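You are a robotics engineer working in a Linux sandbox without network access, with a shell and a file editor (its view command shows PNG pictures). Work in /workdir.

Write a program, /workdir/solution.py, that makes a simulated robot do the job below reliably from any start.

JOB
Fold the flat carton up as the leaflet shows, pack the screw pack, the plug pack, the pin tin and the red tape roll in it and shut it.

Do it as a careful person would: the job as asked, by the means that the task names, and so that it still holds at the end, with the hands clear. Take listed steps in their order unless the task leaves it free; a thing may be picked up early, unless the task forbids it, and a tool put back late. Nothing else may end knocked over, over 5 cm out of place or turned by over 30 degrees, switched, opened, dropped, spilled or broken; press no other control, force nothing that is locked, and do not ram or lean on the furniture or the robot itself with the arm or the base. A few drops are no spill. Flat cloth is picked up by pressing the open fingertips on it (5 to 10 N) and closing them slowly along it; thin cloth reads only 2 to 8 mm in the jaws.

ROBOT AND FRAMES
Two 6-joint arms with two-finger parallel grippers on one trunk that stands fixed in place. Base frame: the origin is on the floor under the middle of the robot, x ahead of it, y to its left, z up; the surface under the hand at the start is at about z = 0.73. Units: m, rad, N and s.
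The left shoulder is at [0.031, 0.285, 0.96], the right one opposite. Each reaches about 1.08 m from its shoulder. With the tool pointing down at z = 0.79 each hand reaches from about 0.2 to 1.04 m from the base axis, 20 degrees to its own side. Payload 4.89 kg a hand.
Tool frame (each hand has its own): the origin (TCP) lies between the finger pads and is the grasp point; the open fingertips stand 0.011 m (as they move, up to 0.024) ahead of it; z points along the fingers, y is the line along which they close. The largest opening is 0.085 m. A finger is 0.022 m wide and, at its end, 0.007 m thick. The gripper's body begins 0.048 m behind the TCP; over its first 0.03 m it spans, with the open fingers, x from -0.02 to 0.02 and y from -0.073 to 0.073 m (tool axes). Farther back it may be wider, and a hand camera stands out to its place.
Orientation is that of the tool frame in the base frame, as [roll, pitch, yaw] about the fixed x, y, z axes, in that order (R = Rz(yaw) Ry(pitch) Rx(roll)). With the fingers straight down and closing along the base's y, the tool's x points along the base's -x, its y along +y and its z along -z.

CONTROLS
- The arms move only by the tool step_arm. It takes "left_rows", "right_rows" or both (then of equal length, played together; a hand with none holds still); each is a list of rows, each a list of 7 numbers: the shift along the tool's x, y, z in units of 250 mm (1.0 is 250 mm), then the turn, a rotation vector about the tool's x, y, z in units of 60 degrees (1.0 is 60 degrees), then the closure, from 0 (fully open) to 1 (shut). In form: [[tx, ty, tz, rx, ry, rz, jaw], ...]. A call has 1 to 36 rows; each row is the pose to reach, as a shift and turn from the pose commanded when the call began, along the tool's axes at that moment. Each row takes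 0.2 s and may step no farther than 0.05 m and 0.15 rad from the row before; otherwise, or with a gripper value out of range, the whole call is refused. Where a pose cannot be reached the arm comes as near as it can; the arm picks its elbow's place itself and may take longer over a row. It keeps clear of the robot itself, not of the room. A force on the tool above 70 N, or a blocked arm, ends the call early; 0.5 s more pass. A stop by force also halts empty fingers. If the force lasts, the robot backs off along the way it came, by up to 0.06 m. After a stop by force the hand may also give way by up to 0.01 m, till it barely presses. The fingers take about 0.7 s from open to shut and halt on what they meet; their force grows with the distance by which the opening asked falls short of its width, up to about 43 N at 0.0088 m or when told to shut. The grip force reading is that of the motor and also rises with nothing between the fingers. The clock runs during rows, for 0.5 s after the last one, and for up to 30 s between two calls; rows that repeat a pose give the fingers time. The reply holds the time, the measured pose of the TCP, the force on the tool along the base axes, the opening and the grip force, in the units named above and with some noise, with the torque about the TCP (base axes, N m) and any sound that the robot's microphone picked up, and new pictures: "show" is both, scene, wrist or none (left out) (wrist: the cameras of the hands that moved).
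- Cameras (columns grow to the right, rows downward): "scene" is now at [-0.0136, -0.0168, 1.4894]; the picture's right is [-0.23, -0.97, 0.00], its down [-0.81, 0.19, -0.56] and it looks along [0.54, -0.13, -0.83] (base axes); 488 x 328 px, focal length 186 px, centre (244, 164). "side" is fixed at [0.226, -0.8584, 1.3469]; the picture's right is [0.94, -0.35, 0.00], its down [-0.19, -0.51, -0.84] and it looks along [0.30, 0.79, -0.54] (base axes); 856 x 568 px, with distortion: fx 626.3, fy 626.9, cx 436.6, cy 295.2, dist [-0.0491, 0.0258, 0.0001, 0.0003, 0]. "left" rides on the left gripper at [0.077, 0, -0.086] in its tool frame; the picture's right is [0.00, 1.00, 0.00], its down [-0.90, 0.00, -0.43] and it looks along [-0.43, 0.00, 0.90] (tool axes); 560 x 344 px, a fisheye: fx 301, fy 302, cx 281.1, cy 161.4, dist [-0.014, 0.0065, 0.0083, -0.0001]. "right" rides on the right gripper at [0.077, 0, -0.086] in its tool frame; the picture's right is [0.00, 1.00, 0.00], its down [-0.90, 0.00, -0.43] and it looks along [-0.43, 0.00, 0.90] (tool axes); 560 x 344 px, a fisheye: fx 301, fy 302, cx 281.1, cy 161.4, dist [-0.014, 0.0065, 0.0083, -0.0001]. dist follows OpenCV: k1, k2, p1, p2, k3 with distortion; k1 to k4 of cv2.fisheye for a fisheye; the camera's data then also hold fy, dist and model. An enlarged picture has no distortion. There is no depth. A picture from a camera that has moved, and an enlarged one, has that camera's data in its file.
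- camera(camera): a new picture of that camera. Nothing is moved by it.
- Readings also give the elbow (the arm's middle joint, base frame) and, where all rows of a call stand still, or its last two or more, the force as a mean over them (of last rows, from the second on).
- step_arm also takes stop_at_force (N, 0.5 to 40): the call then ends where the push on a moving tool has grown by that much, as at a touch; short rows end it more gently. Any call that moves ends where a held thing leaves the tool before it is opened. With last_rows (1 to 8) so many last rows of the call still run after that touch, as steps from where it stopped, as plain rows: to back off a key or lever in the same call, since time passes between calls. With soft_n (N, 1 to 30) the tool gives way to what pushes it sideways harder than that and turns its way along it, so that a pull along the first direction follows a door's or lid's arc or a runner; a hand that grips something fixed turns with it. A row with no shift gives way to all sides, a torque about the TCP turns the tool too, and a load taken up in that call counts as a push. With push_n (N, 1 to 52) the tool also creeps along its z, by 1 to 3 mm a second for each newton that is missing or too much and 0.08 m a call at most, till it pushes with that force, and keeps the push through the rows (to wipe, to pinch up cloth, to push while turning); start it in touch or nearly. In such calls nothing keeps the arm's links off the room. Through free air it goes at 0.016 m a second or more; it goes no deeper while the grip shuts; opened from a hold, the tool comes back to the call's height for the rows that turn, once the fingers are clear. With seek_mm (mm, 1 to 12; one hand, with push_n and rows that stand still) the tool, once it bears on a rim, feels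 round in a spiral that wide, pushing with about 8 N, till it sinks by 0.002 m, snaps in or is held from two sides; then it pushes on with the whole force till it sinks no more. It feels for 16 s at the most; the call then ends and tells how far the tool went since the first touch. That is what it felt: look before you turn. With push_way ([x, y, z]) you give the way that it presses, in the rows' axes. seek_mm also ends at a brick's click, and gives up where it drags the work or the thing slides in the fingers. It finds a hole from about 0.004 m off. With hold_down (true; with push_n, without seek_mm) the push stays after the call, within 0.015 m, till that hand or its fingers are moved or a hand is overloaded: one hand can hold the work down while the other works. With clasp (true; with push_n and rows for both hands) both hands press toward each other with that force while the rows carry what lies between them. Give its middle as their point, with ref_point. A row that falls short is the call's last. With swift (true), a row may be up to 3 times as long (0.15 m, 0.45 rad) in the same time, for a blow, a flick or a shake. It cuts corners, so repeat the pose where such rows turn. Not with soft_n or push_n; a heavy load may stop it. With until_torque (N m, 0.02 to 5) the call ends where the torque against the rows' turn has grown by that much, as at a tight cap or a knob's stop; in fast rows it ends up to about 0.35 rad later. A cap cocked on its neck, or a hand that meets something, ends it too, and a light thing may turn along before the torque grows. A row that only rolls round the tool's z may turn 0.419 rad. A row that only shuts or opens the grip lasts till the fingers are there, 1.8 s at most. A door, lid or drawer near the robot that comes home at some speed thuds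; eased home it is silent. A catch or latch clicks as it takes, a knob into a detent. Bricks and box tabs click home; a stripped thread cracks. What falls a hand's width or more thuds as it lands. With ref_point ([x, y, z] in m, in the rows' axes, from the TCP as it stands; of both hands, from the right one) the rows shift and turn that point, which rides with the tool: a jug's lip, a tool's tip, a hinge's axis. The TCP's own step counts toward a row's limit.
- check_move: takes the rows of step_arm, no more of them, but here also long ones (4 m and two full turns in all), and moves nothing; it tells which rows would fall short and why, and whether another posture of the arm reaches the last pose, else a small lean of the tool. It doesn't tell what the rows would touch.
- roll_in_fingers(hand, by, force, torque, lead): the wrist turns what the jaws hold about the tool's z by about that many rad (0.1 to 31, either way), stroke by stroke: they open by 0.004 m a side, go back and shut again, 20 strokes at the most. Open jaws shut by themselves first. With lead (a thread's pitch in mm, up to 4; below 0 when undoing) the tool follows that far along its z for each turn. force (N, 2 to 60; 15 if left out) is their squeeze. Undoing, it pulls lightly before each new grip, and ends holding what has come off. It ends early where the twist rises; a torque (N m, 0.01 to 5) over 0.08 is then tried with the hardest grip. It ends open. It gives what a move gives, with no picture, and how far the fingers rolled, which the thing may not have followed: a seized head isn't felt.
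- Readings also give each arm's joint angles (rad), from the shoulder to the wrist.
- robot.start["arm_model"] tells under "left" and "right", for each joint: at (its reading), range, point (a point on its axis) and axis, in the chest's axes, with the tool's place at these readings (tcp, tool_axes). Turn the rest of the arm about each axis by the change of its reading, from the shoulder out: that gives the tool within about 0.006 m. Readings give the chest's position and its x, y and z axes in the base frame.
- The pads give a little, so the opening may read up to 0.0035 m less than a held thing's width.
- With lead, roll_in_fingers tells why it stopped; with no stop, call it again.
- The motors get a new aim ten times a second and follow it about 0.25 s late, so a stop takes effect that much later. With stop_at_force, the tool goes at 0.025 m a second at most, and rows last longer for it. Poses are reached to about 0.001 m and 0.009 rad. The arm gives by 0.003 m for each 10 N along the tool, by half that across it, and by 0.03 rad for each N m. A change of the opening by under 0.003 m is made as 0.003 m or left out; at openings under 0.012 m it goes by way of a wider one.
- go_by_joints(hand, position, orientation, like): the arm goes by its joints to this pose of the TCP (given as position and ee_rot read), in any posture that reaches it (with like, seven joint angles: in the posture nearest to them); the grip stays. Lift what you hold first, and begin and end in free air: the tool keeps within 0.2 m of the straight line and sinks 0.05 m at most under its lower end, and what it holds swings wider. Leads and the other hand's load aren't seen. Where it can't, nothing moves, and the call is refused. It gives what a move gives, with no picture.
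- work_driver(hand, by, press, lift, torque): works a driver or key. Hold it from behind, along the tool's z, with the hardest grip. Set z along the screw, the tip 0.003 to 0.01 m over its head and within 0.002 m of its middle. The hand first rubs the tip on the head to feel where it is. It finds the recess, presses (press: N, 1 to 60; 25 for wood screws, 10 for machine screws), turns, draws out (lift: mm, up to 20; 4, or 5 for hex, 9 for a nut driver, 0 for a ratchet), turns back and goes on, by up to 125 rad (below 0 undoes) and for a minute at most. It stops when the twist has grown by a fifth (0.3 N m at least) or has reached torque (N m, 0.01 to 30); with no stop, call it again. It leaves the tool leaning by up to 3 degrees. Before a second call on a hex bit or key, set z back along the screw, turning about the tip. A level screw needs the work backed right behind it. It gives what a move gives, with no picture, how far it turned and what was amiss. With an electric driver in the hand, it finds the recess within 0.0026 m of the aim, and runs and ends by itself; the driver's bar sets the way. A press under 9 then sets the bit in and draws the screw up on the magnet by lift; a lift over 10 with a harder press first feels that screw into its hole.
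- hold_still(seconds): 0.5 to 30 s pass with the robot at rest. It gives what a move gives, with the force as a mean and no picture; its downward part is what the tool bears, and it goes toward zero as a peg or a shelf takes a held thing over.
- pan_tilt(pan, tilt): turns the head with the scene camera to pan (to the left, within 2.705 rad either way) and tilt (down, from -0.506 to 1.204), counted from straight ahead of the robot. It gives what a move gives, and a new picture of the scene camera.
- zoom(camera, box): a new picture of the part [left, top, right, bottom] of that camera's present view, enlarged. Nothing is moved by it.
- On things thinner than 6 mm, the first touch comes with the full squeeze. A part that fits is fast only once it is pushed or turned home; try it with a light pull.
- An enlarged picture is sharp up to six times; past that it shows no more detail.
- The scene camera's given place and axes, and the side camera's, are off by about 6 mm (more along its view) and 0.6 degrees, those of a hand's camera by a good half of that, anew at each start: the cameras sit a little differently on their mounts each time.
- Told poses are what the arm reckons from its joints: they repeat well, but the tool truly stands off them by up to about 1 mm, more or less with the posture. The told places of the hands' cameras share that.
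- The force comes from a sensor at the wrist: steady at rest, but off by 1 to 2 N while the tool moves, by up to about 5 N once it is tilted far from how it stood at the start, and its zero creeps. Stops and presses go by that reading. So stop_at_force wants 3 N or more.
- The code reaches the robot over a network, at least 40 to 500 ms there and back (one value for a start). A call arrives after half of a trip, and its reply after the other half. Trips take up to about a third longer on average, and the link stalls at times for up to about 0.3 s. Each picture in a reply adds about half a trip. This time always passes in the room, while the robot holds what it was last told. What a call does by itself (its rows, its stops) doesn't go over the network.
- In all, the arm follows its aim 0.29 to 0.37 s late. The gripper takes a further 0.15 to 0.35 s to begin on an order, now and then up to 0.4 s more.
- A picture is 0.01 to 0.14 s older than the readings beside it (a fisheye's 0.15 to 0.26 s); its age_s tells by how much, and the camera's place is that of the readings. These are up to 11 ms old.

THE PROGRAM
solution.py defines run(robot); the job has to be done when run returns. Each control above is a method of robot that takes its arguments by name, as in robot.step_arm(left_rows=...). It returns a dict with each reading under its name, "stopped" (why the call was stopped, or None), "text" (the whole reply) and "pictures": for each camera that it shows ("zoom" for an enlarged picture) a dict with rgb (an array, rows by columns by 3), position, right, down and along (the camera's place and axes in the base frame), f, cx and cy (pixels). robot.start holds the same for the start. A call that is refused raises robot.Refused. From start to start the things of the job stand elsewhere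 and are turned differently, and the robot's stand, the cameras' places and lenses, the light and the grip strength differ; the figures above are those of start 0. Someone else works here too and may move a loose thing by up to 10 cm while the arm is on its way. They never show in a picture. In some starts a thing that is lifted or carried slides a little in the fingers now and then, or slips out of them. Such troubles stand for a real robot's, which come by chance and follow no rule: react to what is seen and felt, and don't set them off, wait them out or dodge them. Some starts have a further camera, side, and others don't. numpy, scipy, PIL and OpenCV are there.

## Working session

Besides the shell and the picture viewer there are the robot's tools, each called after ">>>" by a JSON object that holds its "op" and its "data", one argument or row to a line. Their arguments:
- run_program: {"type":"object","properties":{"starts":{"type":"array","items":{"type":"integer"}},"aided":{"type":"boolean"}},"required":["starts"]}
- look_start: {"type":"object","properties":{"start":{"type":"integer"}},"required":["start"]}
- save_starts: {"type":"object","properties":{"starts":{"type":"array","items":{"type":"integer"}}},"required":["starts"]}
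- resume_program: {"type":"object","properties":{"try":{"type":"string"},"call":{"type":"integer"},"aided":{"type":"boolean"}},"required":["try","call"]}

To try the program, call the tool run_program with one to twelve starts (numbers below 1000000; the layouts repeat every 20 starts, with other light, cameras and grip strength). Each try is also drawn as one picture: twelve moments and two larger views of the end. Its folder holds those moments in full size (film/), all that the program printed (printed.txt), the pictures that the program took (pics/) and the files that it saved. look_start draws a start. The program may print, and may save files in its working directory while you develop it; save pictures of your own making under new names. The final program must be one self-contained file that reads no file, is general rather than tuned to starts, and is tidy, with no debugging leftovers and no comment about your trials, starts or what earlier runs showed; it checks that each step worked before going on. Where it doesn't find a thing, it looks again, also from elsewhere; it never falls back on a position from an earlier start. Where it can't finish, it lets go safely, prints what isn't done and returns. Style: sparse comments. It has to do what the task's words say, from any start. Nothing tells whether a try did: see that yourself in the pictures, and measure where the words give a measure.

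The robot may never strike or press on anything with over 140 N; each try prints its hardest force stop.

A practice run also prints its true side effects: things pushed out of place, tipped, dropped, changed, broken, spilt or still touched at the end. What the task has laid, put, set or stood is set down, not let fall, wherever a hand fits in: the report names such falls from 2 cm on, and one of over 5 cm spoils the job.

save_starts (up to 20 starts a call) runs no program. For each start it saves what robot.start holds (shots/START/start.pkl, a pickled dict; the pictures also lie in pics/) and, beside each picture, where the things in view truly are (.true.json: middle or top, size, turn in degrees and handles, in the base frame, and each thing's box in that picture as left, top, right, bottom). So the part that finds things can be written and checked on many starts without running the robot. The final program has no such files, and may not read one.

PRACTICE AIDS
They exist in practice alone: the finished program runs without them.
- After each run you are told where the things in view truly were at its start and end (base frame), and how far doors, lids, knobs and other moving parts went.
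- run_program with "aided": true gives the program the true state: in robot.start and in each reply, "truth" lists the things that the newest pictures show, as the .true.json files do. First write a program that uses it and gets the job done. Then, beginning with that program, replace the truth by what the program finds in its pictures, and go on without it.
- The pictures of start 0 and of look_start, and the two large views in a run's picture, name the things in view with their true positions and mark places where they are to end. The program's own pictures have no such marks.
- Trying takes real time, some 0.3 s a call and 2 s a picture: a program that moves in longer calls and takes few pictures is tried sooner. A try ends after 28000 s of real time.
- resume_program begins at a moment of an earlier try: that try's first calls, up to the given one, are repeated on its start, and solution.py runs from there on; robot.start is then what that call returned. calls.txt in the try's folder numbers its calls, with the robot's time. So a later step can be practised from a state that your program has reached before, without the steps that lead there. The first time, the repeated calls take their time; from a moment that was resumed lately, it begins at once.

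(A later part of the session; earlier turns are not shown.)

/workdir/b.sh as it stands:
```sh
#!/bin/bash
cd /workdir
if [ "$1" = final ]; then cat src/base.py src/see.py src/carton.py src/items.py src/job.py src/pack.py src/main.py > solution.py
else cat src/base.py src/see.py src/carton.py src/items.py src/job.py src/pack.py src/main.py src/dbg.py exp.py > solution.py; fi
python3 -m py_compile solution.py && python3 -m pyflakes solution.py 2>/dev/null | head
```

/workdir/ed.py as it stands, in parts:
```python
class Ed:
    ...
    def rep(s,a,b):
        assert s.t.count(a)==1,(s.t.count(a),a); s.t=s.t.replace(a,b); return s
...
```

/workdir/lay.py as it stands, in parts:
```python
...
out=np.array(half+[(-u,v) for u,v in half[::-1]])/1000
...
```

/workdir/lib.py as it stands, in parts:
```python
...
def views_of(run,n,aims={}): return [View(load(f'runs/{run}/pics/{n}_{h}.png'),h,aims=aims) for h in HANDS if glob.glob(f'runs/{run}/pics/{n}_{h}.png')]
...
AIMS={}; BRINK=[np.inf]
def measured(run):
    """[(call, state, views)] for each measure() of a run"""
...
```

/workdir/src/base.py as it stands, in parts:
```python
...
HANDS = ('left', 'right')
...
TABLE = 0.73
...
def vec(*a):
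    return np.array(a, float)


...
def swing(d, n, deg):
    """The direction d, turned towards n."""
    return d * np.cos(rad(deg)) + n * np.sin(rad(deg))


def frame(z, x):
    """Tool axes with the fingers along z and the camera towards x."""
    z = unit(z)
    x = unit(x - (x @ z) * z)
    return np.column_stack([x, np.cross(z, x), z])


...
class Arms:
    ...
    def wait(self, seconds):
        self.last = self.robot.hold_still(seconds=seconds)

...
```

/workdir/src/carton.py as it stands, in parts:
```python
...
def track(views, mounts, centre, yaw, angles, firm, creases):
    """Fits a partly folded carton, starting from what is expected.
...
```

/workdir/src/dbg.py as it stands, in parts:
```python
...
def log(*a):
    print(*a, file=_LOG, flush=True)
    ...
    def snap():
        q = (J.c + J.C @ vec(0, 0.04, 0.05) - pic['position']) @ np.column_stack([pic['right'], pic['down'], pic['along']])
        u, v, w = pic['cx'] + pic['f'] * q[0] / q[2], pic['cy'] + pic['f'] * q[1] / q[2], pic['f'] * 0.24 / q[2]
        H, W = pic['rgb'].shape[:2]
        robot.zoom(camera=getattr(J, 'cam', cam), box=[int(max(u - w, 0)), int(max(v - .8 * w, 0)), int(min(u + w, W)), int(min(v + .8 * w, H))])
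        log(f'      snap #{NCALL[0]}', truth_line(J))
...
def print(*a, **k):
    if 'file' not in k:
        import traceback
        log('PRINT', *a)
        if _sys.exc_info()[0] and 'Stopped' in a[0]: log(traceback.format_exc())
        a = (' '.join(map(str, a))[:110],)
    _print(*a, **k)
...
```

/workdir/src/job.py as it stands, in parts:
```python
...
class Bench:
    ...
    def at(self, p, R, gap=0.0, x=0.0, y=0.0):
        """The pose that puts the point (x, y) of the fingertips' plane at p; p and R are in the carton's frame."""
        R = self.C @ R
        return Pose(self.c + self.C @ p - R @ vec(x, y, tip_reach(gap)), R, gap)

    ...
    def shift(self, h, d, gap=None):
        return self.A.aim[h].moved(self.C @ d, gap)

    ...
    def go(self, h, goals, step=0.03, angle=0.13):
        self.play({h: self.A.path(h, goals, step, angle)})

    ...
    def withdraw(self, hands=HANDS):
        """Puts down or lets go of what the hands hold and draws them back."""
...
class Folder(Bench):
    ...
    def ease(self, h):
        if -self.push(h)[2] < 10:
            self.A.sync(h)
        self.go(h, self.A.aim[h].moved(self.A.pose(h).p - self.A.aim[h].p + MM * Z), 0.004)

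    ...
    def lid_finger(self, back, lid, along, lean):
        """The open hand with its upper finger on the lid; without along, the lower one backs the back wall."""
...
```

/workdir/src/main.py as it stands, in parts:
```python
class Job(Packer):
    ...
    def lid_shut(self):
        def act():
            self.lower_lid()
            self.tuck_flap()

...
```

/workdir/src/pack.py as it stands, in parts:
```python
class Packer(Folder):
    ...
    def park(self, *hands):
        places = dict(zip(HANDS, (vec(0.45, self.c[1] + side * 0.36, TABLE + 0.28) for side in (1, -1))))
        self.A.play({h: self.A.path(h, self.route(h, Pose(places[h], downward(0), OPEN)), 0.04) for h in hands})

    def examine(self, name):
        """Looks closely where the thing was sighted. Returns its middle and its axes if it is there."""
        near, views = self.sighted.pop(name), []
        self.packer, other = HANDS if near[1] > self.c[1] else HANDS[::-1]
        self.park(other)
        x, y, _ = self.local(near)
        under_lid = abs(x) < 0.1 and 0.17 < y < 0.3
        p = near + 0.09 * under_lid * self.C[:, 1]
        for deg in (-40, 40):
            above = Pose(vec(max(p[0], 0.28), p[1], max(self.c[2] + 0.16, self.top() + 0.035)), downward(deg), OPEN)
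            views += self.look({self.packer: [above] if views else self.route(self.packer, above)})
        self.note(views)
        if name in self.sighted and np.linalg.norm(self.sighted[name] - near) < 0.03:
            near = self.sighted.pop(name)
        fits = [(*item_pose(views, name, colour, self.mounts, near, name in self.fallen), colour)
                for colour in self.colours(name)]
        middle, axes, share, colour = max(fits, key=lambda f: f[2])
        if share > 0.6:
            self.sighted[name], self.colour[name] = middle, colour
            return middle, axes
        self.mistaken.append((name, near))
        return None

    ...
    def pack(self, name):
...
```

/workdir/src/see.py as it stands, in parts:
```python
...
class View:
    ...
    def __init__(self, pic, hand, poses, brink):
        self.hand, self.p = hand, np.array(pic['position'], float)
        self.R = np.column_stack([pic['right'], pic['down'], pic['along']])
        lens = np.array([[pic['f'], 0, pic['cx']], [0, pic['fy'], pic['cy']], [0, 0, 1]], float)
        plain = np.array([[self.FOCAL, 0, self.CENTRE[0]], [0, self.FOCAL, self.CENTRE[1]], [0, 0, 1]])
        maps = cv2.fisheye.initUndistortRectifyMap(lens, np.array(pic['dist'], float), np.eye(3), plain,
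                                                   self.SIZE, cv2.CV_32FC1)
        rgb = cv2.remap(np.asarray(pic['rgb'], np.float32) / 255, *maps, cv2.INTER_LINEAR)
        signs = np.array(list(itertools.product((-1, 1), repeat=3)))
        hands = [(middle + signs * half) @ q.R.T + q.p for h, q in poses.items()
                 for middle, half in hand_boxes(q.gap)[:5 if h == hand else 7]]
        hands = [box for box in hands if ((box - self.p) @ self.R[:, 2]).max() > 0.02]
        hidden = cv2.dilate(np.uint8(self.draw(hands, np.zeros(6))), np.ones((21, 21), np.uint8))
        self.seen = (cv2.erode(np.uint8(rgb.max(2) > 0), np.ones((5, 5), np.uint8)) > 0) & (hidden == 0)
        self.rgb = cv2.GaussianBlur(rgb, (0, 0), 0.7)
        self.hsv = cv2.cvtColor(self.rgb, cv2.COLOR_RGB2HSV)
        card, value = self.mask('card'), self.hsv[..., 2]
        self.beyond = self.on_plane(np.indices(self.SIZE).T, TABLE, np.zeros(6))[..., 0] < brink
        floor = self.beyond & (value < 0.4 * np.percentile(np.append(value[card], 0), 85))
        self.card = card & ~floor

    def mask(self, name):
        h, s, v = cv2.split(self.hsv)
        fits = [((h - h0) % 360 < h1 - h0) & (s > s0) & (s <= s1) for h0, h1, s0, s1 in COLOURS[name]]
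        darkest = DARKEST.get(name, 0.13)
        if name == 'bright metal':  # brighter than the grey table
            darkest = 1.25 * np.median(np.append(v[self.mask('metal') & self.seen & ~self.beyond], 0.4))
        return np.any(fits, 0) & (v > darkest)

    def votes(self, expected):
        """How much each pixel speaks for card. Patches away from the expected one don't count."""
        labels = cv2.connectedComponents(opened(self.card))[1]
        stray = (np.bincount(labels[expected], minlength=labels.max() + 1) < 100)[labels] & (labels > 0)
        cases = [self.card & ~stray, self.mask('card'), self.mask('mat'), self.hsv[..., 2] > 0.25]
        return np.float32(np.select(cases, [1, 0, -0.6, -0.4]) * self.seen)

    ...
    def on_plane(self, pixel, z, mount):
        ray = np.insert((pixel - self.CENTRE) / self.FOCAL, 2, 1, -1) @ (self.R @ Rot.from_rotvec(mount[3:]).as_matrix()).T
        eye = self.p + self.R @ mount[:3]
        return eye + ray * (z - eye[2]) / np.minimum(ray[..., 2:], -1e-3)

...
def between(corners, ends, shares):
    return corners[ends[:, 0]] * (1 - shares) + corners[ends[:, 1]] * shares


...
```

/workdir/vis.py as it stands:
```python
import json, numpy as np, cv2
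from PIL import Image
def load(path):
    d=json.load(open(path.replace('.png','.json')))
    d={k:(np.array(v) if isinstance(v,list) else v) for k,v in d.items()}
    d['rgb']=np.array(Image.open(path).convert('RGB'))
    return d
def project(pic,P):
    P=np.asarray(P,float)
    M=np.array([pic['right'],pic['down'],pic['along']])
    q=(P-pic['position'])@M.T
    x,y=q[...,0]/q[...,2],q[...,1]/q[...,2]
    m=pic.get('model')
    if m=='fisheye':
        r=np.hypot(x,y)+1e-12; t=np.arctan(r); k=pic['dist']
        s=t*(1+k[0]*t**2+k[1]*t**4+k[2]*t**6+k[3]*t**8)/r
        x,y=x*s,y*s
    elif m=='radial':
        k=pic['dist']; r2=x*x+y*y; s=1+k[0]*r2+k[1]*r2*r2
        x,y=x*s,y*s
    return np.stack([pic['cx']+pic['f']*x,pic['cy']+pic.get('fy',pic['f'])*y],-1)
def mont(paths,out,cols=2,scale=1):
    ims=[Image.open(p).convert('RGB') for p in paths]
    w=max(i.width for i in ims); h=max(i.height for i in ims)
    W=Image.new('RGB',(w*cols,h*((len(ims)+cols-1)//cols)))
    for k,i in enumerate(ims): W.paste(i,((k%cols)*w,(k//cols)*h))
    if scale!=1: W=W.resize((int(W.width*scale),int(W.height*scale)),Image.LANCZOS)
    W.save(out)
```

```bash
cd /workdir; cp src/see.py src/see_066.py; python3 - <<'E'
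from ed import Ed
with Ed('src/see.py') as e:
    e.between("        card, value = self.mask('card'), self.hsv[..., 2]\n","\n    def mask(self, name):",'''        self.beyond = self.on_plane(np.indices(self.SIZE).T, TABLE, np.zeros(6))[..., 0] < brink
        card, (_, strength, value) = self.mask('card'), cv2.split(self.hsv)
        # The floor has the card's hue, but is paler or darker.
        self.pale = self.beyond & (strength < 0.8 * np.median(np.append(strength[card & ~self.beyond], 0)))
        self.card = card & ~self.pale & ~(self.beyond & (value < 0.4 * np.percentile(np.append(value[card], 0), 85)))
''')
    e.rep("cases = [self.card & ~stray, self.mask('card'), self.mask('mat')","cases = [self.card & ~stray, self.mask('card') & ~self.pale, self.mask('mat')")
E
cat ed.py; sed -n 22,42p src/see.py
cat > t17.py <<'E'
"""regression: re-track the crease checks of logged runs; also a wrongly expected near wing"""
import sys,re
import lib
from lib import *
if sys.argv[1]=='old':
    g=lib.__dict__; keep=g['View']; exec(open('src/see_066.py').read(),g); g['_View']=g['View']; g['View']=keep; sys.argv.pop(1)
def short(k): return ''.join(w[0] for w in k[0].split()) + '+-'[k[1] < 0] if isinstance(k, tuple) else k[:2]
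EXP={'side':[92],'front ear':[-40,85],'back ear':[-40,85],'wing':[93],'front':[40,90],'lid':[5,91],'back':[40,89]}
for run in sys.argv[1:]:
    AIMS.clear()
    try: M,pic=measured(run)
    except Exception as e: print(run,e); continue
    L=open(f'runs/{run}/log.txt').read().splitlines()
    T={}; act={}; last=''
    for i,l in enumerate(L):
        if l.startswith('#') and ' look:' not in l: last=l.split()[2].split(':')[0]
        if 'SURVEY' in l and L[i-1].startswith('#'):
            c=int(L[i-1].split()[0][1:]); T[c]={k:float(v) for k,v in re.findall(r'(\S+)=(-?\d+)(?= |$)',l.split('||')[1])}; act[c]=last
    prev={}; out=[]
    for c in sorted(M):
        st=M[c][0]; A=dict(st['angles'])
        new=[k for k in A if k not in st['firm'] and abs(A[k]-prev.get(k,0))>15 and (k if isinstance(k,str) else k[0]) in EXP]
        prev=dict(A)
        if act.get(c)=='fold_wing':
            new=[('wing',s) for s in st['sides']]
            for k in new: A[k]=93
        elif not new or c not in T: continue
        for k in new: A[k]=min(EXP[k if isinstance(k,str) else k[0]],key=lambda a:abs(a-A[k]))
        vs=views_of(run,'%03d'%pic[c],AIMS.get(c,{}))
        ce,yaw,ang,share=track(vs,st['mounts'],st['c'],st['yaw'],A,st['firm'],new)
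        bad=[f"{short(k)}={ang[k]:.0f}/{T[c].get(short(k),0):.0f}" for k in new if abs(ang[k]-T[c].get(short(k),0))>(12 if 'ear' in k[0] else 6)]
        out.append(f"{share:.2f}"+(f"[{c}:{','.join(bad)}]" if bad else ''))
    print(run,' '.join(out),flush=True)
E
R="066_start124 066_start121 066_start139 066_start131 055_start101 055_start109 051_start19 052_start5"
(python3 t17.py old $R > o1.txt 2>&1 &) ; time python3 t17.py $R > o2.txt 2>&1; sleep 5; cat o1.txt; echo; cat o2.txt
```

```text
class Ed:
    def __init__(s,path): s.path=path; s.t=open(path).read()
    def rep(s,a,b):
        assert s.t.count(a)==1,(s.t.count(a),a); s.t=s.t.replace(a,b); return s
    def between(s,a,b,new):
        i=s.t.index(a); j=s.t.index(b,i) if b else len(s.t); s.t=s.t[:i]+new+s.t[j:]; return s
    def __enter__(s): return s
    def __exit__(s,*a):
        if a[0] is None: open(s.path,'w').write(s.t)
        rgb = cv2.remap(np.asarray(pic['rgb'], np.float32) / 255, *maps, cv2.INTER_LINEAR)
        signs = np.array(list(itertools.product((-1, 1), repeat=3)))
        hands = [(middle + signs * half) @ q.R.T + q.p for h, q in poses.items()
                 for middle, half in hand_boxes(q.gap)[:5 if h == hand else 7]]
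        hands = [box for box in hands if ((box - self.p) @ self.R[:, 2]).max() > 0.02]
        hidden = cv2.dilate(np.uint8(self.draw(hands, np.zeros(6))), np.ones((21, 21), np.uint8))
        self.seen = (cv2.erode(np.uint8(rgb.max(2) > 0), np.ones((5, 5), np.uint8)) > 0) & (hidden == 0)
        self.rgb = cv2.GaussianBlur(rgb, (0, 0), 0.7)
        self.hsv = cv2.cvtColor(self.rgb, cv2.COLOR_RGB2HSV)
        self.beyond = self.on_plane(np.indices(self.SIZE).T, TABLE, np.zeros(6))[..., 0] < brink
        card, (_, strength, value) = self.mask('card'), cv2.split(self.hsv)
        # The floor has the card's hue, but is paler or darker.
        self.pale = self.beyond & (strength < 0.8 * np.median(np.append(strength[card & ~self.beyond], 0)))
        self.card = card & ~self.pale & ~(self.beyond & (value < 0.4 * np.percentile(np.append(value[card], 0), 85)))

    def mask(self, name):
        h, s, v = cv2.split(self.hsv)
        fits = [((h - h0) % 360 < h1 - h0) & (s > s0) & (s <= s1) for h0, h1, s0, s1 in COLOURS[name]]
        darkest = DARKEST.get(name, 0.13)
        if name == 'bright metal':  # brighter than the grey table
            darkest = 1.25 * np.median(np.append(v[self.mask('metal') & self.seen & ~self.beyond], 0.4))
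066_start124 0.92 0.92 1.00 1.00 0.74 0.85 0.91 0.98 0.95 0.75[151:w+=23/0] 0.65[156:w+=33/99] 0.66[161:w+=36/101] 0.65[166:w+=27/101] 0.66[167:w+=33/101] 0.66[172:w+=36/102]
066_start121 0.98 0.93 0.99 0.99 0.95 0.95 0.91 0.89 0.79 0.83[149:w+=6/0] 0.85 0.92
066_start139 0.99 0.98 1.00 1.00 0.97 0.95 0.99 0.99 0.89 0.99 0.97 0.97
066_start131 0.97 0.99 0.95 1.00 0.99 0.96 0.96 0.97 0.98 0.97 0.98 0.98
055_start101 0.94 0.96 0.97 1.00 0.95 0.99 0.93 0.97 0.97 0.65[152:w+=30/0] 0.90 0.94
055_start109 0.97 0.96 1.00 1.00 0.97 0.98 0.92 0.90 0.96 0.73[151:w+=10/0] 0.87 0.87
051_start19 0.96 0.94 0.92 0.90 0.88 0.91 0.96 0.97 0.97 0.91 0.98 0.98
052_start5 0.99 0.99 0.99 0.99 0.99 0.99 0.98 0.97 0.94 0.98 0.97

066_start124 0.97 0.93 1.00 1.00 0.74 0.85 0.93 1.00 0.98 0.99 0.81 0.85 0.84 0.82 0.85
066_start121 0.98 0.94 0.99 0.99 0.95 0.95 0.91 0.91 0.79 0.88 0.89 0.92
066_start139 0.99 0.98 1.00 1.00 0.97 0.95 0.99 0.99 0.89 0.99 0.97 0.97
066_start131 0.97 0.99 0.95 1.00 0.99 0.96 0.96 0.97 0.98 0.97 0.98 0.98
055_start101 0.99 0.95 0.97 1.00 0.95 0.99 0.93 0.97 0.96 0.95[152:w+=6/0] 0.93 0.95
055_start109 0.97 0.96 1.00 1.00 0.97 0.98 0.92 0.90 0.96 0.90 0.87 0.87
051_start19 0.98 0.94 0.93 0.90 0.88 0.91 0.96 0.97 0.97 0.91 0.98 0.98
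052_start5 0.99 0.99 0.99 0.99 0.99 0.99 0.98 0.97 1.00 0.98 0.97
real	1m28.719s
user	1m27.077s
sys	0m1.017s
```

```bash
cd /workdir; (python3 t17.py 066_start127 066_start130 055_start100 055_start102 055_start113 055_start118 053_start112 053_start114 > o1.txt 2>&1 &) ; python3 t17.py 053_start115 053_start116 053_start117 051_start11 051_start3 051_start6 051_start8 049_start10 049_start7 > o2.txt 2>&1; sleep 3; cat o1.txt o2.txt; grep -n -B8 -A12 'not rightly' runs/066_start131/log.txt | cut -c1-200
```

```text
066_start127 0.98 1.00 0.99 0.99 0.97 0.93 0.95 0.96 0.97 1.00 0.99 0.86
066_start130 0.99 0.99 1.00 0.99 0.97 0.95 0.96 0.97 0.97 0.99 0.99 0.90
055_start100 0.98 0.98 0.99 0.99 0.98 0.97 0.99 1.00 0.97 0.99 1.00 0.98
055_start102 0.99 0.99 0.95 0.99 0.99 0.99 0.97 1.00 0.96 0.99 1.00 0.97
055_start113 0.98 0.98 0.99 0.99 0.98 0.91 0.94 0.95 0.96 0.93 0.89 0.97
055_start118 1.00 0.98 0.99 1.00 0.99 0.98 0.95 0.98 0.93 0.95 0.97 0.93
053_start112 0.94 0.99 0.98 1.00 0.96 0.96 0.97 0.98 0.97 0.98 0.98 0.97
053_start114 0.99 0.98 0.99 0.99 0.98 0.97 0.97 0.98 0.97 1.00 0.98 0.96
053_start115 1.00 0.98 0.99 1.00 0.97 0.94 0.96 0.95 0.95 0.94 0.96 0.96
053_start116 0.99 0.99 0.98 0.98 0.97 0.96 0.93 0.97 0.95 0.99 1.00 0.95
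053_start117 0.99 0.99 0.99 0.99 0.96 0.98 0.96 0.98 0.88 0.89 0.88 0.95
051_start11 0.99 1.00 0.97 0.99 0.99 0.95 0.97 0.99 0.96 0.89 0.98 0.91 0.94
051_start3 0.99 0.98 0.95 0.96 0.95 0.84 0.94 0.93 0.94 0.79[150:w+=15/0] 0.96 0.86 0.94
051_start6 0.97 0.99 1.00 0.99 1.00 0.99 0.96 0.98 0.98 0.90 0.98[156:w+=93/100] 0.94[168:w+=93/100] 0.87
051_start8 0.98 0.97 0.94 0.95 0.96 0.97 0.99 1.00 0.96 0.92 0.98 0.99
049_start10 0.99 0.99 0.97 0.96 0.95 0.96 0.99 0.99 0.97 0.86[144:w-=84/97] 0.94[149:w-=81/97] 0.98
049_start7 0.98 0.96 0.97 0.67 0.95 0.79 0.97 0.99 0.99 0.98 0.86 0.94 0.89
194-#185 t=593 look:583<examine:1045 | B tip=[-116.3, 396.5, 188.4] F=[-1, 0, 0] gap=85.0
195-   ITEM plug pack left [0.467 0.299 0.759] tilt 19 share 0.32 (array([ 1.6,  1.8, -7.4]), 0)
196-   GRASP room=97 yaw=-33 gap=60
197-#186 t=601 look:583<take:1126 | B tip=[-116.6, 399.9, 64.6] F=[-1, 0, -1] gap=59.5
198-#187 t=602 take:1132<pack:1223 | B tip=[-119.7, 401.6, 43.2] F=[-1, 0, 0] gap=59.5
199-#188 t=606 touch:543<take:1133 | B tip=[-122.8, 403.3, 15.6] F=[-1, -1, -1] gap=59.5
200-#189 t=608 grip:552<take:1137 | B tip=[-122.7, 403.3, 14.2] F=[-2, 4, -9] gap=36.4 ERR=3mm,0d
201-#190 t=611 grip:552<take:1138 | B tip=[-122.0, 402.7, 17.6] F=[0, 0, -1] gap=59.5 ERR=3mm,0d
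202:PRINT Trying again: the plug pack is not rightly between the fingers
203-#191 t=613 withdraw:578<attempt:1236 | B tip=[-111.5, 396.9, 143.6] F=[0, 0, 0] gap=59.8 ERR=3mm,0d
204-#192 t=618 look:583<look_over:604 | B tip=[-31.2, 1.8, 158.7] F=[-1, 0, -1] gap=84.7 ERR=2mm,0d
205-   SURVEY moved=(0.0,0.2,0.0) share=0.99 w-=100 w+=102 be-=84 be+=85 ba=37 li=2 fl=55 || true-est=(0.1,0.4,0.2) fr=89 to=91 in=88 ba=35 fl=57 s+=90 fe+=90 be+=95 w+=99 s-=90 fe-=90 be-=94 w-=99
206-#193 t=622 park:1033<examine:1039 | F tip=[51.8, -358.5, 256.3] F=[0, -1, 0] gap=85.0
207-#194 t=626 look:583<examine:1045 | B tip=[-124.1, 406.5, 190.1] F=[-1, 0, -1] gap=84.7
208-#195 t=630 look:583<examine:1045 | B tip=[-124.0, 406.3, 190.1] F=[-1, 0, 0] gap=84.7
209-   ITEM plug pack left [0.466 0.301 0.759] tilt 17 share 0.40 (array([ 1.7,  1.2, -7.4]), 0)
210-   GRASP room=103 yaw=-33 gap=60
211-#196 t=638 look:583<take:1126 | B tip=[-117.7, 401.6, 65.5] F=[-1, -1, -1] gap=59.8
212-#197 t=640 take:1132<pack:1223 | B tip=[-120.5, 403.1, 43.3] F=[-1, 0, -1] gap=59.8
213-#198 t=643 touch:543<take:1133 | B tip=[-125.3, 405.0, 15.4] F=[-1, 1, -1] gap=59.8
214-#199 t=646 grip:552<take:1137 | B tip=[-125.8, 405.3, 12.0] F=[-1, 0, -1] gap=42.0
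```

```bash
cd /workdir; cat t10.py; grep -h ITEM runs/06*/log.txt runs/05[1-5]*/log.txt | awk '{print}' | grep -v 'tilt [0-4] ' | cut -c1-130
```

```text
"""t10.py RUN... : refit all examined items offline; prints errors; overlay of the worst -> pics/m.png"""
import sys,re,pickle,glob
from lib import *
import lib
def cases(run):
    L=open(f'runs/{run}/log.txt').read().splitlines()
    try: M,pic=measured(run)
    except Exception as e: return
    S=pickle.load(open(f'runs/{run}/states.pkl','rb')); st=S[max(S)][0]
    ex=[]
    for l in L:
        if l.startswith('#') and ' look:' in l and 'examine' in l: ex.append(int(l.split()[0][1:]))
        m=re.search(r'ITEM (.*?) (left|right) \[(.*?)\] tilt (\d+) share \S+ \(array\(\[(.*?)\]\), (\d+)\)',l)
        if m and len(ex)>1:
            est=np.array(m.group(3).split(),float); true=est+np.array(m.group(5).split(','),float)/1000
            if np.linalg.norm(true-est)<0.03:
                yield m.group(1),[v for c in ex[-2:] for v in views_of(run,'%03d'%pic[c])],st['mounts'],true,int(m.group(6))
if __name__=='__main__':
    allc=[(r,)+c for r in sys.argv[1:] for c in cases(r)]
    pickle.dump([(r,n,[(v.hand,v.p,v.R,v.rgb,v.seen,v.card) for v in vs],m,t,ti) for r,n,vs,m,t,ti in allc],open('/tmp/cases.pkl','wb'))
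    print(len(allc))
   ITEM plug pack right [ 0.431 -0.098  0.771] tilt 78 share 0.74 (array([-3. ,  5.8,  2.6]), 90)
   ITEM plug pack right [ 0.431 -0.095  0.773] tilt 88 share 0.70 (array([-3.3,  2.9,  1.1]), 90)
   ITEM plug pack right [ 0.439 -0.053  0.755] tilt 9 share 0.14 (array([-1.7,  0.2,  0.1]), 180)
   ITEM pin tin left [0.333 0.018 0.758] tilt 86 share 0.76 (array([-2.3,  0.6,  8.4]), 88)
   ITEM pin tin left [0.333 0.019 0.758] tilt 86 share 0.82 (array([-1.9,  1.1,  6.9]), 88)
   ITEM pin tin left [0.333 0.019 0.757] tilt 86 share 0.82 (array([-2.1,  0.9,  7.8]), 88)
   ITEM pin tin left [0.332 0.018 0.759] tilt 87 share 0.89 (array([-1.5,  1.7,  5.7]), 88)
   ITEM pin tin left [0.333 0.019 0.758] tilt 86 share 0.83 (array([-1.9,  0.9,  6.7]), 88)
   ITEM pin tin left [0.333 0.019 0.757] tilt 86 share 0.83 (array([-2.1,  1.2,  7.7]), 88)
   ITEM pin tin left [0.333 0.019 0.757] tilt 86 share 0.77 (array([-2.2,  1.3,  7.6]), 88)
   ITEM plug pack right [ 0.432 -0.099  0.772] tilt 79 share 0.74 (array([-3. ,  5.4,  2.4]), 90)
   ITEM plug pack right [ 0.44  -0.057  0.754] tilt 7 share 0.16 (array([-1.4,  0.6,  1.3]), 180)
   ITEM pin tin right [ 0.391 -0.054  0.765] tilt 103 share 0.20 (array([-52.4,  74. ,   0.9]), 88)
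   ITEM pin tin right [ 0.391 -0.054  0.765] tilt 102 share 0.17 (array([-52.5,  73.9,   1. ]), 88)
   ITEM pin tin right [ 0.391 -0.054  0.765] tilt 103 share 0.22 (array([-52.1,  73.8,   1. ]), 88)
   ITEM pin tin left [0.339 0.019 0.765] tilt 87 share 0.74 (array([-0.3,  1.1,  0.6]), 88)
   ITEM pin tin left [0.33  0.02  0.759] tilt 86 share 0.86 (array([-1.4,  0.5,  6.8]), 88)
   ITEM pin tin left [0.302 0.028 0.755] tilt 5 share 0.85 (array([ 0.4, -0.1, -4. ]), 180)
   ITEM red tape roll right [ 0.581 -0.179  0.752] tilt 5 share 1.00 (array([-1.8,  0.3, -0.7]), 0)
   ITEM red tape roll left [0.456 0.052 0.76 ] tilt 6 share 0.92 (array([-0.7,  1.1,  2.6]), 157)
   ITEM red tape roll left [0.427 0.059 0.76 ] tilt 11 share 0.94 (array([-1.2,  0.6,  2.8]), 158)
   ITEM red tape roll left [0.397 0.066 0.76 ] tilt 17 share 0.92 (array([-1.1,  0.8,  2.6]), 158)
   ITEM red tape roll left [ 0.389 -0.003  0.768] tilt 10 share 0.71 (array([-0.6,  1.6,  6.1]), 180)
   ITEM screw pack left [0.515 0.284 0.752] tilt 14 share 0.11 (array([-0.5,  1. ,  0.5]), 0)
   ITEM plug pack left [0.368 0.331 0.757] tilt 22 share 0.43 (array([ 1.9, -0.3, -5.3]), 0)
   ITEM plug pack left [0.384 0.348 0.758] tilt 23 share 0.13 (array([ 2.1, -0. , -5.9]), 0)
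   ITEM pin tin right [ 0.386 -0.15   0.753] tilt 7 share 0.89 (array([-0.8, -0.7, -2.2]), 0)
   ITEM red tape roll right [ 0.581 -0.179  0.752] tilt 7 share 1.00 (array([-1.8, -0.2, -0.6]), 0)
   ITEM red tape roll right [ 0.55  -0.055  0.754] tilt 6 share 0.96 (array([-0.9, -0.2, -2.6]), 0)
   ITEM screw pack left [0.799 0.208 0.747] tilt 18 share 0.69 (array([-0.6, -1.1,  3. ]), 17)
   ITEM plug pack left [0.702 0.331 0.749] tilt 16 share 0.17 (array([ 0.8, -0.1, -1.3]), 13)
   ITEM red tape roll right [ 0.558 -0.348  0.753] tilt 8 share 0.98 (array([-0.4, -0.8, -2. ]), 0)
   ITEM screw pack left [0.624 0.333 0.75 ] tilt 9 share 0.85 (array([-1. ,  0.1,  2.1]), 0)
   ITEM plug pack left [0.662 0.438 0.748] tilt 14 share 0.69 (array([ 0.7,  1. , -1. ]), 15)
   ITEM red tape roll right [ 0.603 -0.391  0.749] tilt 7 share 0.97 (array([ 0.2, -0.5, -0.8]), 22)
   ITEM plug pack left [0.467 0.299 0.759] tilt 19 share 0.32 (array([ 1.6,  1.8, -7.4]), 0)
   ITEM plug pack left [0.466 0.301 0.759] tilt 17 share 0.40 (array([ 1.7,  1.2, -7.4]), 0)
   ITEM red tape roll right [ 0.489 -0.438  0.754] tilt 5 share 0.98 (array([-0.1,  0.9, -3.4]), 0)
   ITEM plug pack left [0.59  0.361 0.752] tilt 5 share 0.15 (array([-0.4, -0.9, -0.4]), 0)
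   ITEM red tape roll right [ 0.512 -0.385  0.751] tilt 9 share 0.96 (array([ 0.7, -0.9, -0.3]), 0)
   ITEM plug pack left [0.466 0.299 0.758] tilt 15 share 0.21 (array([ 3.2,  1.6, -5.7]), 0)
   ITEM red tape roll right [ 0.489 -0.437  0.751] tilt 5 share 0.94 (array([-0.3, -0.7, -0.2]), 0)
   ITEM plug pack left [0.589 0.359 0.756] tilt 13 share 0.13 (array([ 1.3,  1.1, -4.2]), 0)
   ITEM pin tin right [ 0.624 -0.334  0.752] tilt 6 share 0.89 (array([-0.1,  0.4, -1. ]), 0)
   ITEM red tape roll right [ 0.514 -0.386  0.751] tilt 5 share 0.98 (array([-1.3,  0.2, -0.4]), 0)
   ITEM screw pack left [0.799 0.322 0.747] tilt 16 share 0.34 (array([0.5, 0.3, 1.8]), 15)
   ITEM plug pack left [0.581 0.298 0.758] tilt 15 share 0.61 (array([ 2.6,  0.6, -6.1]), 0)
   ITEM red tape roll right [ 0.653 -0.309  0.751] tilt 7 share 1.00 (array([-1.2,  0.2, -0.2]), 0)
   ITEM plug pack left [0.733 0.405 0.749] tilt 19 share 0.81 (array([-0.9,  0.2, -1.6]), 15)
   ITEM pin tin right [ 0.744 -0.387  0.754] tilt 5 share 0.99 (array([ 0.3, -1.1, -3.3]), 0)
   ITEM red tape roll right [ 0.718 -0.25   0.754] tilt 9 share 0.99 (array([-0.2, -0.8, -3.1]), 0)
   ITEM plug pack left [0.66  0.408 0.75 ] tilt 16 share 0.17 (array([ 0.9,  0.3, -1.8]), 14)
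   ITEM plug pack left [0.658 0.409 0.751] tilt 13 share 0.42 (array([ 1.1,  0.1, -3.2]), 14)
   ITEM screw pack left [0.781 0.333 0.746] tilt 22 share 0.18 (array([ 0.3, -1.4,  3.1]), 21)
   ITEM plug pack left [0.613 0.364 0.756] tilt 12 share 0.76 (array([ 1. ,  0.2, -3.6]), 0)
   ITEM red tape roll right [ 0.582 -0.331  0.752] tilt 6 share 0.99 (array([-1. ,  0.2, -0.6]), 0)
   ITEM screw pack left [0.624 0.257 0.748] tilt 18 share 0.16 (array([0.4, 0.2, 0.2]), 20)
   ITEM pin tin right [ 0.56  -0.469  0.75 ] tilt 10 share 0.91 (array([-0.2,  0.8,  0.8]), 0)
   ITEM red tape roll right [ 0.436 -0.403  0.751] tilt 7 share 0.99 (array([-0.9,  0.8,  0. ]), 0)
   ITEM red tape roll right [ 0.326 -0.4    0.751] tilt 9 share 0.99 (array([-1. ,  1.5,  0.1]), 0)
   ITEM red tape roll right [ 0.326 -0.4    0.751] tilt 8 share 0.98 (array([-1. ,  1.6,  0.1]), 0)
   ITEM red tape roll right [ 0.326 -0.4    0.751] tilt 9 share 1.00 (array([-1. ,  1.5, -0.3]), 0)
   ITEM red tape roll right [ 0.326 -0.399  0.752] tilt 10 share 1.00 (array([-1.1,  1.5, -0.5]), 0)
   ITEM red tape roll right [ 0.326 -0.399  0.751] tilt 10 share 1.00 (array([-1.1,  1.3, -0.4]), 0)
   ITEM red tape roll right [ 0.326 -0.399  0.752] tilt 17 share 1.00 (array([-1.5,  1.4, -0.9]), 0)
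   ITEM red tape roll right [ 0.326 -0.399  0.752] tilt 9 share 1.00 (array([-0.9,  1.4, -0.6]), 0)
   ITEM plug pack left [0.711 0.414 0.747] tilt 24 share 0.13 (array([-0.2, -0.3, -0.7]), 20)
   ITEM red tape roll right [ 0.577 -0.38   0.751] tilt 6 share 0.98 (array([-0.4,  0.7, -0.2]), 0)
   ITEM screw pack left [0.608 0.356 0.754] tilt 5 share 0.23 (array([-0.5,  0.5, -1.8]), 0)
   ITEM plug pack left [0.455 0.21  0.755] tilt 6 share 0.16 (array([ 0. ,  0.6, -2.9]), 0)
   ITEM plug pack left [0.449 0.211 0.755] tilt 7 share 0.14 (array([-0.6,  0.9, -2.7]), 0)
   ITEM pin tin right [ 0.567 -0.427  0.747] tilt 19 share 1.00 (array([-0.9, -0.5, -0.8]), 19)
   ITEM red tape roll right [ 0.493 -0.37   0.751] tilt 8 share 0.97 (array([-2.3, -0. , -0.3]), 0)
   ITEM red tape roll right [ 0.319 -0.367  0.752] tilt 7 share 1.00 (array([-1.4, -0.1, -1. ]), 0)
   ITEM red tape roll right [ 0.319 -0.367  0.752] tilt 8 share 1.00 (array([-1.5, -0.1, -1.2]), 0)
   ITEM red tape roll right [ 0.32  -0.367  0.751] tilt 17 share 1.00 (array([-2.1, -0.3, -0.4]), 0)
   ITEM red tape roll right [ 0.319 -0.367  0.752] tilt 7 share 0.99 (array([-1.2, -0.1, -1.3]), 0)
   ITEM red tape roll right [ 0.319 -0.367  0.752] tilt 8 share 1.00 (array([-1.4, -0.1, -0.7]), 0)
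   ITEM red tape roll right [ 0.32  -0.367  0.752] tilt 17 share 1.00 (array([-2. , -0.1, -1.2]), 0)
   ITEM red tape roll right [ 0.319 -0.367  0.752] tilt 7 share 1.00 (array([-1.5, -0.1, -0.6]), 0)
   ITEM screw pack left [0.586 0.418 0.752] tilt 7 share 0.28 (array([-0.1, -1.3,  0.4]), 0)
   ITEM plug pack left [0.442 0.347 0.755] tilt 11 share 0.72 (array([ 0.3, -1.5, -2.9]), 0)
   ITEM pin tin right [ 0.519 -0.394  0.746] tilt 14 share 1.00 (array([ 2. , -0.6, -0.2]), 18)
   ITEM red tape roll right [ 0.497 -0.264  0.752] tilt 9 share 1.00 (array([ 1.1, -0.1, -0.6]), 0)
   ITEM screw pack left [0.729 0.353 0.753] tilt 10 share 0.88 (array([-0.3, -0.2, -0.9]), 0)
   ITEM pin tin right [ 0.779 -0.242  0.752] tilt 5 share 1.00 (array([ 1.3, -0.2, -0.8]), 0)
   ITEM red tape roll right [ 0.658 -0.243  0.752] tilt 6 share 0.99 (array([ 0.2, -0.8, -1.1]), 0)
   ITEM plug pack left [0.605 0.384 0.753] tilt 14 share 0.39 (array([-1.3,  0.7, -1.4]), 0)
   ITEM pin tin right [ 0.69  -0.279  0.747] tilt 23 share 1.00 (array([1.5, 0.1, 0.6]), 23)
   ITEM pin tin right [ 0.7   -0.288  0.746] tilt 18 share 1.00 (array([ 1.1,  0.2, -0.1]), 16)
   ITEM pin tin right [ 0.716 -0.299  0.741] tilt 6 share 1.00 (array([ 1.6,  0.5, -2.3]), 0)
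   ITEM red tape roll right [ 0.494 -0.289  0.752] tilt 8 share 1.00 (array([ 0.8, -0.2, -1.4]), 0)
   ITEM red tape roll right [ 0.428 -0.303  0.752] tilt 7 share 0.99 (array([ 0.5, -0.3, -1. ]), 0)
   ITEM plug pack left [0.561 0.357 0.755] tilt 20 share 0.35 (array([ 1.6, -0.9, -2.8]), 0)
   ITEM pin tin right [ 0.798 -0.267  0.746] tilt 20 share 0.99 (array([ 1.2,  0.1, -0.1]), 18)
   ITEM red tape roll right [ 0.678 -0.264  0.751] tilt 18 share 0.96 (array([0.4, 0.2, 0.1]), 0)
   ITEM screw pack left [0.683 0.339 0.747] tilt 16 share 0.78 (array([-0.1, -0.1,  0.9]), 15)
   ITEM plug pack left [0.487 0.377 0.747] tilt 22 share 0.12 (array([-0.5,  0.5, -0.1]), 20)
   ITEM pin tin right [ 0.692 -0.3    0.748] tilt 25 share 0.67 (array([1. , 0.4, 0.3]), 24)
   ITEM red tape roll right [ 0.46  -0.355  0.752] tilt 7 share 0.98 (array([ 0.6, -0.1, -1.1]), 0)
   ITEM screw pack left [0.624 0.257 0.748] tilt 20 share 0.19 (array([ 0.2,  0.4, -0.2]), 20)
   ITEM plug pack left [0.529 0.294 0.755] tilt 7 share 0.39 (array([ 1.2,  0.4, -3.2]), 0)
   ITEM pin tin right [ 0.56  -0.469  0.751] tilt 9 share 1.00 (array([-0.2,  0.9, -0.4]), 0)
   ITEM red tape roll right [ 0.436 -0.403  0.751] tilt 7 share 0.98 (array([-0.9,  0.6, -0.2]), 0)
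   ITEM screw pack left [0.799 0.208 0.747] tilt 17 share 0.68 (array([-1. , -1.2,  1.8]), 17)
   ITEM plug pack left [0.703 0.332 0.75 ] tilt 15 share 0.22 (array([ 0.2,  0.4, -1.6]), 13)
   ITEM plug pack left [0.368 0.331 0.758] tilt 22 share 0.34 (array([ 2.2, -0.3, -6.2]), 0)
   ITEM pin tin right [ 0.511 -0.291  0.752] tilt 5 share 0.99 (array([-0.9, -0.3, -1.4]), 0)
   ITEM red tape roll right [ 0.581 -0.179  0.752] tilt 18 share 1.00 (array([-2.3,  0. , -1.2]), 0)
   ITEM plug pack left [0.595 0.384 0.756] tilt 14 share 0.32 (array([ 1.3,  0.8, -4.2]), 0)
   ITEM red tape roll right [ 0.678 -0.325  0.751] tilt 18 share 0.99 (array([-1.2, -0.3, -0.3]), 0)
   ITEM pin tin right [ 0.567 -0.426  0.747] tilt 19 share 1.00 (array([-0.8, -0.6, -0.7]), 19)
   ITEM red tape roll right [ 0.493 -0.37   0.752] tilt 8 share 0.99 (array([-2.2, -0.2, -0.9]), 0)
   ITEM screw pack left [0.683 0.339 0.747] tilt 16 share 0.73 (array([-0.1, -0.3,  1.2]), 15)
   ITEM screw pack left [0.701 0.264 0.741] tilt 5 share 0.78 (array([-0.1,  0.6, -1.3]), 0)
   ITEM plug pack left [0.488 0.378 0.748] tilt 22 share 0.14 (array([-0.6,  0.2, -0.5]), 20)
   ITEM pin tin right [ 0.692 -0.3    0.748] tilt 25 share 0.69 (array([ 1.1,  0.4, -0.2]), 24)
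   ITEM pin tin right [ 0.699 -0.305  0.746] tilt 19 share 0.83 (array([1. , 0.7, 0.2]), 19)
   ITEM red tape roll right [ 0.46  -0.355  0.752] tilt 8 share 0.98 (array([ 0.6, -0.2, -1.2]), 0)
```

```bash
cd /workdir; python3 - <<'E'
from ed import Ed
with Ed('src/pack.py') as e:
    e.rep('''        if share > 0.6:
            self.sighted[name], self.colour[name] = middle, colour
''','''        if share > 0.6:
            if name not in self.fallen | self.laid:  # it lies on the mat or lower
                middle[2] = min(middle[2], self.c[2] + 0.009)
            self.sighted[name], self.colour[name] = middle, colour
''')
E
tail -32 runs/066_start130/log.txt | cut -c1-230; cat body_put.txt
```

```text
#223 t=630 look:583<set_down:1195 | B tip=[32.1, -28.9, 82.9] F=[0, 1, 0] gap=52.8
#224 t=632 set_down:1200<pack:1225 | B tip=[30.9, -29.1, 70.0] F=[0, 1, 0] gap=52.8
#225 t=636 touch:543<set_down:1201 | B tip=[31.6, -29.5, 15.6] F=[-1, 1, 0] gap=52.5 ERR=12mm,0d STOP stopped in row 16 (right hand): the force on the tool change
#226 t=638 grip:552<set_down:1204 | B tip=[31.5, -28.5, 17.5] F=[-1, 0, 0] gap=60.0
#227 t=640 set_down:1207<pack:1225 | B tip=[31.4, -29.2, 117.5] F=[-1, 1, -1] gap=60.0
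#228 t=644 look:583<look_over:604 | B tip=[27.9, 0.8, 158.3] F=[0, 0, 0] gap=83.2
   SURVEY moved=(-0.2,0.1,0.0) share=0.98 w+=101 w-=103 be+=84 be-=86 ba=32 li=7 fl=55 || true-est=(-0.6,0.9,0.1) fr=89 to=91 in=88 ba=28 li=11 fl=54 s+=90 fe+=90 be+=93 w+=100 s-=90 fe-=90 be-=92 w-=98
#229 t=652 look:583<look_over:604 | F tip=[28.9, -100.2, 158.1] F=[0, -1, 0] gap=82.9 | B tip=[28.8, 280.9, 158.2] F=[0, 0, 0] gap=83.2
   SURVEY moved=(0.1,1.2,0.1) share=0.93 w+=102 w-=101 be+=84 be-=87 ba=29 li=9 fl=55 || true-est=(-0.7,-0.2,0.0) fr=89 to=91 in=88 ba=28 li=11 fl=54 s+=90 fe+=90 be+=93 w+=100 s-=90 fe-=90 be-=92 w-=98
#230 t=657 rest_on:667<lower_lid:958 | F tip=[0.3, -75.9, 110.7] F=[1, -1, -1] gap=0.0
#231 t=660 touch:543<rest_on:668 | F tip=[-0.1, -76.1, 66.5] F=[2, 0, 0] gap=0.0
#232 t=662 touch:543<rest_on:668 | F tip=[-0.2, -76.4, 52.6] F=[1, 0, 0] gap=0.0 ERR=5mm,0d STOP stopped in row 10 (left hand): the force on the tool changed
#233 t=664 press:687<lower_lid:959 | F tip=[-0.3, -77.1, 51.1] F=[1, 2, -20] gap=0.0 ERR=9mm,1d
#234 t=668 lower_lid:962<act:1311 | B tip=[0.5, 276.4, 27.3] F=[0, 1, -2] gap=69.3 oF=[1, 2, -20]
#235 t=672 lower_lid:964<act:1311 | B tip=[0.2, 189.3, 130.9] F=[0, 0, -1] gap=69.3 oF=[1, 2, -19]
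#236 t=674 lower_lid:964<act:1311 | B tip=[0.9, 91.0, 92.0] F=[0, 0, -2] gap=69.3 oF=[1, 2, -18]
#237 t=677 lower_lid:964<act:1311 | B tip=[0.3, 73.8, 80.5] F=[1, -1, -2] gap=69.3 oF=[1, 3, -19]
#238 t=679 lower_lid:964<act:1311 | B tip=[-0.1, 57.2, 70.6] F=[-1, -1, -2] gap=69.3 oF=[2, 2, -18]
#239 t=680 lower_lid:965<act:1311 | B tip=[0.5, 50.7, 64.3] F=[0, -1, -2] gap=69.3 oF=[1, 2, -18]
#240 t=682 ease:692<tuck_flap:973 | F tip=[0.1, -77.2, 51.8] F=[1, 0, 0] gap=0.0
#241 t=684 tuck_flap:974<act:1312 | F tip=[0.8, -92.9, 120.0] F=[-1, -1, 0] gap=0.0
#242 t=688 tuck_flap:976<act:1312 | F tip=[-1.0, -71.9, 90.1] F=[-1, 2, 0] gap=0.0
#243 t=690 tuck_flap:978<act:1312 | B tip=[0.2, 51.3, 48.3] F=[-1, -1, -3] gap=69.3 | F tip=[-1.0, -78.8, 55.1] F=[0, 1, -1] gap=0.0
#244 t=691 tuck_flap:980<act:1312 | B tip=[0.0, 51.4, 45.4] F=[-1, -1, -6] gap=69.6 ERR=2mm,0d
#245 t=692 tuck_flap:981<act:1312 | F tip=[-0.2, -128.7, 85.3] F=[0, -1, 1] gap=0.0 oF=[-1, -2, -5]
#246 t=694 tuck_flap:982<act:1312 | B tip=[-0.1, 50.4, 30.9] F=[-1, 0, -4] gap=69.6
#248 t=700 tuck_flap:984<act:1312 | B tip=[0.1, 85.0, 123.5] F=[0, 1, -1] gap=69.3
#249 t=704 look:583<look_over:604 | F tip=[29.7, -141.0, 159.7] F=[0, -1, 1] gap=84.7 | B tip=[28.3, 140.2, 159.1] F=[0, 0, 0] gap=85.0
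   SURVEY moved=(-0.5,-1.3,0.1) share=0.90 li=93 ba=87 w+=102 w-=101 be+=84 be-=85 fl=88 || true-est=(-0.2,2.0,-0.1) fr=89 to=90 in=89 ba=88 li=95 fl=85 s+=90 fe+=90 be+=90 w+=99 s-=90 fe-=90 be-=90 w-=98
PRINT The carton is folded, packed and shut.
#250 t=708 park:1033 | F tip=[117.8, -361.5, 255.5] F=[0, 0, 1] gap=84.7 | B tip=[132.4, 357.6, 256.1] F=[0, 1, 0] gap=85.0
END true-est=(-0.2,2.0,-0.1) fr=89 to=90 in=89 ba=88 li=95 fl=85 s+=90 fe+=90 be+=90 w+=99 s-=90 fe-=90 be-=90 w-=98 scre=[-37, -28, 12],0 plug=[36, 34, 12],0 pin =[-31, 33, 11],0 red =[32, -29, 11],0
J.laid = set()
puts = PUTS
carry, setd = J.carry, J.set_down
def c(h, name):
    if name not in puts: return carry(h, name)
    p, d = puts.pop(name); q = J.A.aim[h]
    R = J.C.T @ downward(0)
    J.go(h, J.route(h, J.at(vec(*p, 40) * MM, R, q.gap)))
    J.touch(h, J.at(vec(*p, -10) * MM, R, q.gap), 0.004)
    J.grip(h, J.span + 0.012); J.go(h, J.shift(h, 0.1 * Z)); J.loaded = None
    if d:
        J.park(*HANDS); J.slide(J.C @ vec(*d, 0) * MM); J.slid = np.zeros(3)
    J.snap(); log('DROPPED', name, items_line(J))
    raise Trouble('put')
J.carry = c
try:
    J.note(J.survey({J.front: -0.1, J.back: 0.28}))
    J.all_packed(); J.snap(); J.lid_shut()
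except Trouble as e:
    print('Stopped', e)
J.withdraw(); J.park(*HANDS)
```

```bash
cd /workdir; cat > body_lid.txt <<'E'
good = J.tuck_flap
def bad():
    J.tuck_flap = good
    J.ease(F); J.go(F, [J.shift(F, -0.04 * Y + 0.02 * Z), J.at(vec(0, -0.2, 0.13), frame(-Z, -Y))])
    J.go(B, [J.lid_finger(90, lid, 0, 30) for lid in range(64, 95, 2)])
    J.A.wait(3); J.snap()
    J.go(B, J.shift(B, 0.1 * swing(Z, Y, 20)))
    J.angles.update(back=89, lid=91, flap=88); J.snap()
J.tuck_flap = bad
try:
    J.lid_shut()
except Trouble as e:
    print('Stopped', e)
J.withdraw(); J.park(*HANDS); J.snap()
E
python3 res.py 066_start130 229 < body_lid.txt; bash b.sh
```

```text
t 652 pic 280
['228 632.5 s step_arm\n', '229 636.2 s step_arm\n', '230 638.0 s step_arm\n']
```

>>> {"op": "resume_program", "data": {
  "try": "066_start130",
  "call": 229,
  "aided": true
}}

```text
start 130: the program crashed; ended at 636 s after 0 calls; force stops 0; side effects: fx tape is still touched; picture: runs/067_start130/film.png
truly, at the start (base frame, m): flat carton middle [0.573, 0.092, 0.743], turned -180.0 degrees; screw pack middle [0.623, 0.333, 0.752], turned 131.0 degrees; flat carton inside top [0.573, 0.09, 0.745], turned -180.0 degrees; plug pack middle [0.662, 0.436, 0.748], turned -85.0 degrees; pin tin middle [0.59, -0.277, 0.751], turned 165.0 degrees; red tape roll middle [0.603, -0.39, 0.748], turned -169.0 degrees; flat carton lid flap middle [0.573, -0.206, 0.743], turned to 0.0 degrees (shut 90.0, open 0.0); flat carton lid middle [0.573, -0.112, 0.743], turned to 0.0 degrees (shut 90.0, open 0.0); flat carton right lid wing middle [0.472, -0.115, 0.743], turned to 0.0 degrees (shut 90.0, open 0.0); flat carton left front ear middle [0.685, 0.197, 0.743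], turned to -0.0 degrees (shut 90.0, open 0.0); flat carton left lid wing middle [0.674, -0.115, 0.743], turned to 0.0 degrees (shut 90.0, open 0.0); flat carton inner wall middle [0.573, 0.252, 0.743], turned to 0.0 degrees (shut 90.0, open 0.0); flat carton back wall middle [0.573, -0.013, 0.743], turned to -0.0 degrees (shut 90.0, open 0.0); flat carton right back ear middle [0.462, -0.012, 0.743], turned to 0.0 degrees (shut 90.0, open 0.0); flat carton wall top middle [0.573, 0.224, 0.743], turned to 0.0 degrees (shut 90.0, open 0.0); flat carton front wall middle [0.573, 0.196, 0.743], turned to -0.0 degrees (shut 90.0, open 0.0)
truly, at the end (base frame, m): flat carton middle [0.575, 0.092, 0.743], turned -179.0 degrees; screw pack middle [0.611, 0.122, 0.755], turned 91.0 degrees; flat carton inside top [0.575, 0.09, 0.745], turned -179.0 degrees; plug pack middle [0.539, 0.058, 0.755], turned -89.0 degrees; pin tin middle [0.606, 0.061, 0.754], turned -103.0 degrees; red tape roll middle [0.543, 0.121, 0.761], turned -109.0 degrees; flat carton right front ear middle [0.516, 0.167, 0.768], turned to 89.6 degrees (shut 90.0, open 0.0); flat carton inner wall middle [0.574, 0.164, 0.769], turned to 88.5 degrees (shut 90.0, open 0.0); flat carton wall top middle [0.573, 0.168, 0.793], turned to 90.7 degrees (shut 90.0, open 0.0); flat carton front wall middle [0.573, 0.171, 0.769], turned to 89.4 degrees (shut 90.0, open 0.0); flat carton right side middle [0.489, 0.09, 0.769], turned to 90.5 degrees (shut 90.0, open 0.0); flat carton left front ear middle [0.63, 0.169, 0.768], turned to 89.6 degrees (shut 90.0, open 0.0); flat carton right back ear middle [0.518, 0.017, 0.768], turned to 93.3 degrees (shut 90.0, open 0.0); flat carton board middle [0.583, 0.02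, 0.736], turned -90.0 degrees; flat carton left side middle [0.661, 0.093, 0.769], turned to 90.4 degrees (shut 90.0, open 0.0); flat carton back wall middle [0.577, -0.01, 0.755], turned to 27.5 degrees (shut 90.0, open 0.0)
truly, parts that move: flat carton lid flap turns from 90 (shut) to 0 (open) degrees: 0 at the start, -2.8 to 114 on the way, 53.9 at the end; flat carton lid turns from 90 (shut) to 0 (open) degrees: 0 at the start, -1.2 to 26.5 on the way, 11.3 at the end; flat carton right lid wing turns from 90 (shut) to 0 (open) degrees: 0 at the start, 0 to 167.7 on the way, 99.5 at the end; flat carton left front ear turns from 90 (shut) to 0 (open) degrees: -0 at the start, -70 to 159 on the way, 89.6 at the end; flat carton left lid wing turns from 90 (shut) to 0 (open) degrees: 0 at the start, 0 to 166.8 on the way, 98.3 at the end; flat carton inner wall turns from 90 (shut) to 0 (open) degrees: 0 at the start, 0 to 110.4 on the way, 88.5 at the end; flat carton back wall turns from 90 (shut) to 0 (open) degrees: -0 at the start, -0 to 36.5 on the way, 27.5 at the end; flat carton right back ear turns from 90 (shut) to 0 (open) degrees: 0 at the start, -69.8 to 160 on the way, 93.3 at the end
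Traceback (most recent call last):
  File "solution.py", line 1468, in run
    P = robot.start['pictures']; one = next(iter(P.values()))
                                       ~~~~^^^^^^^^^^^^^^^^^^
StopIteration
```

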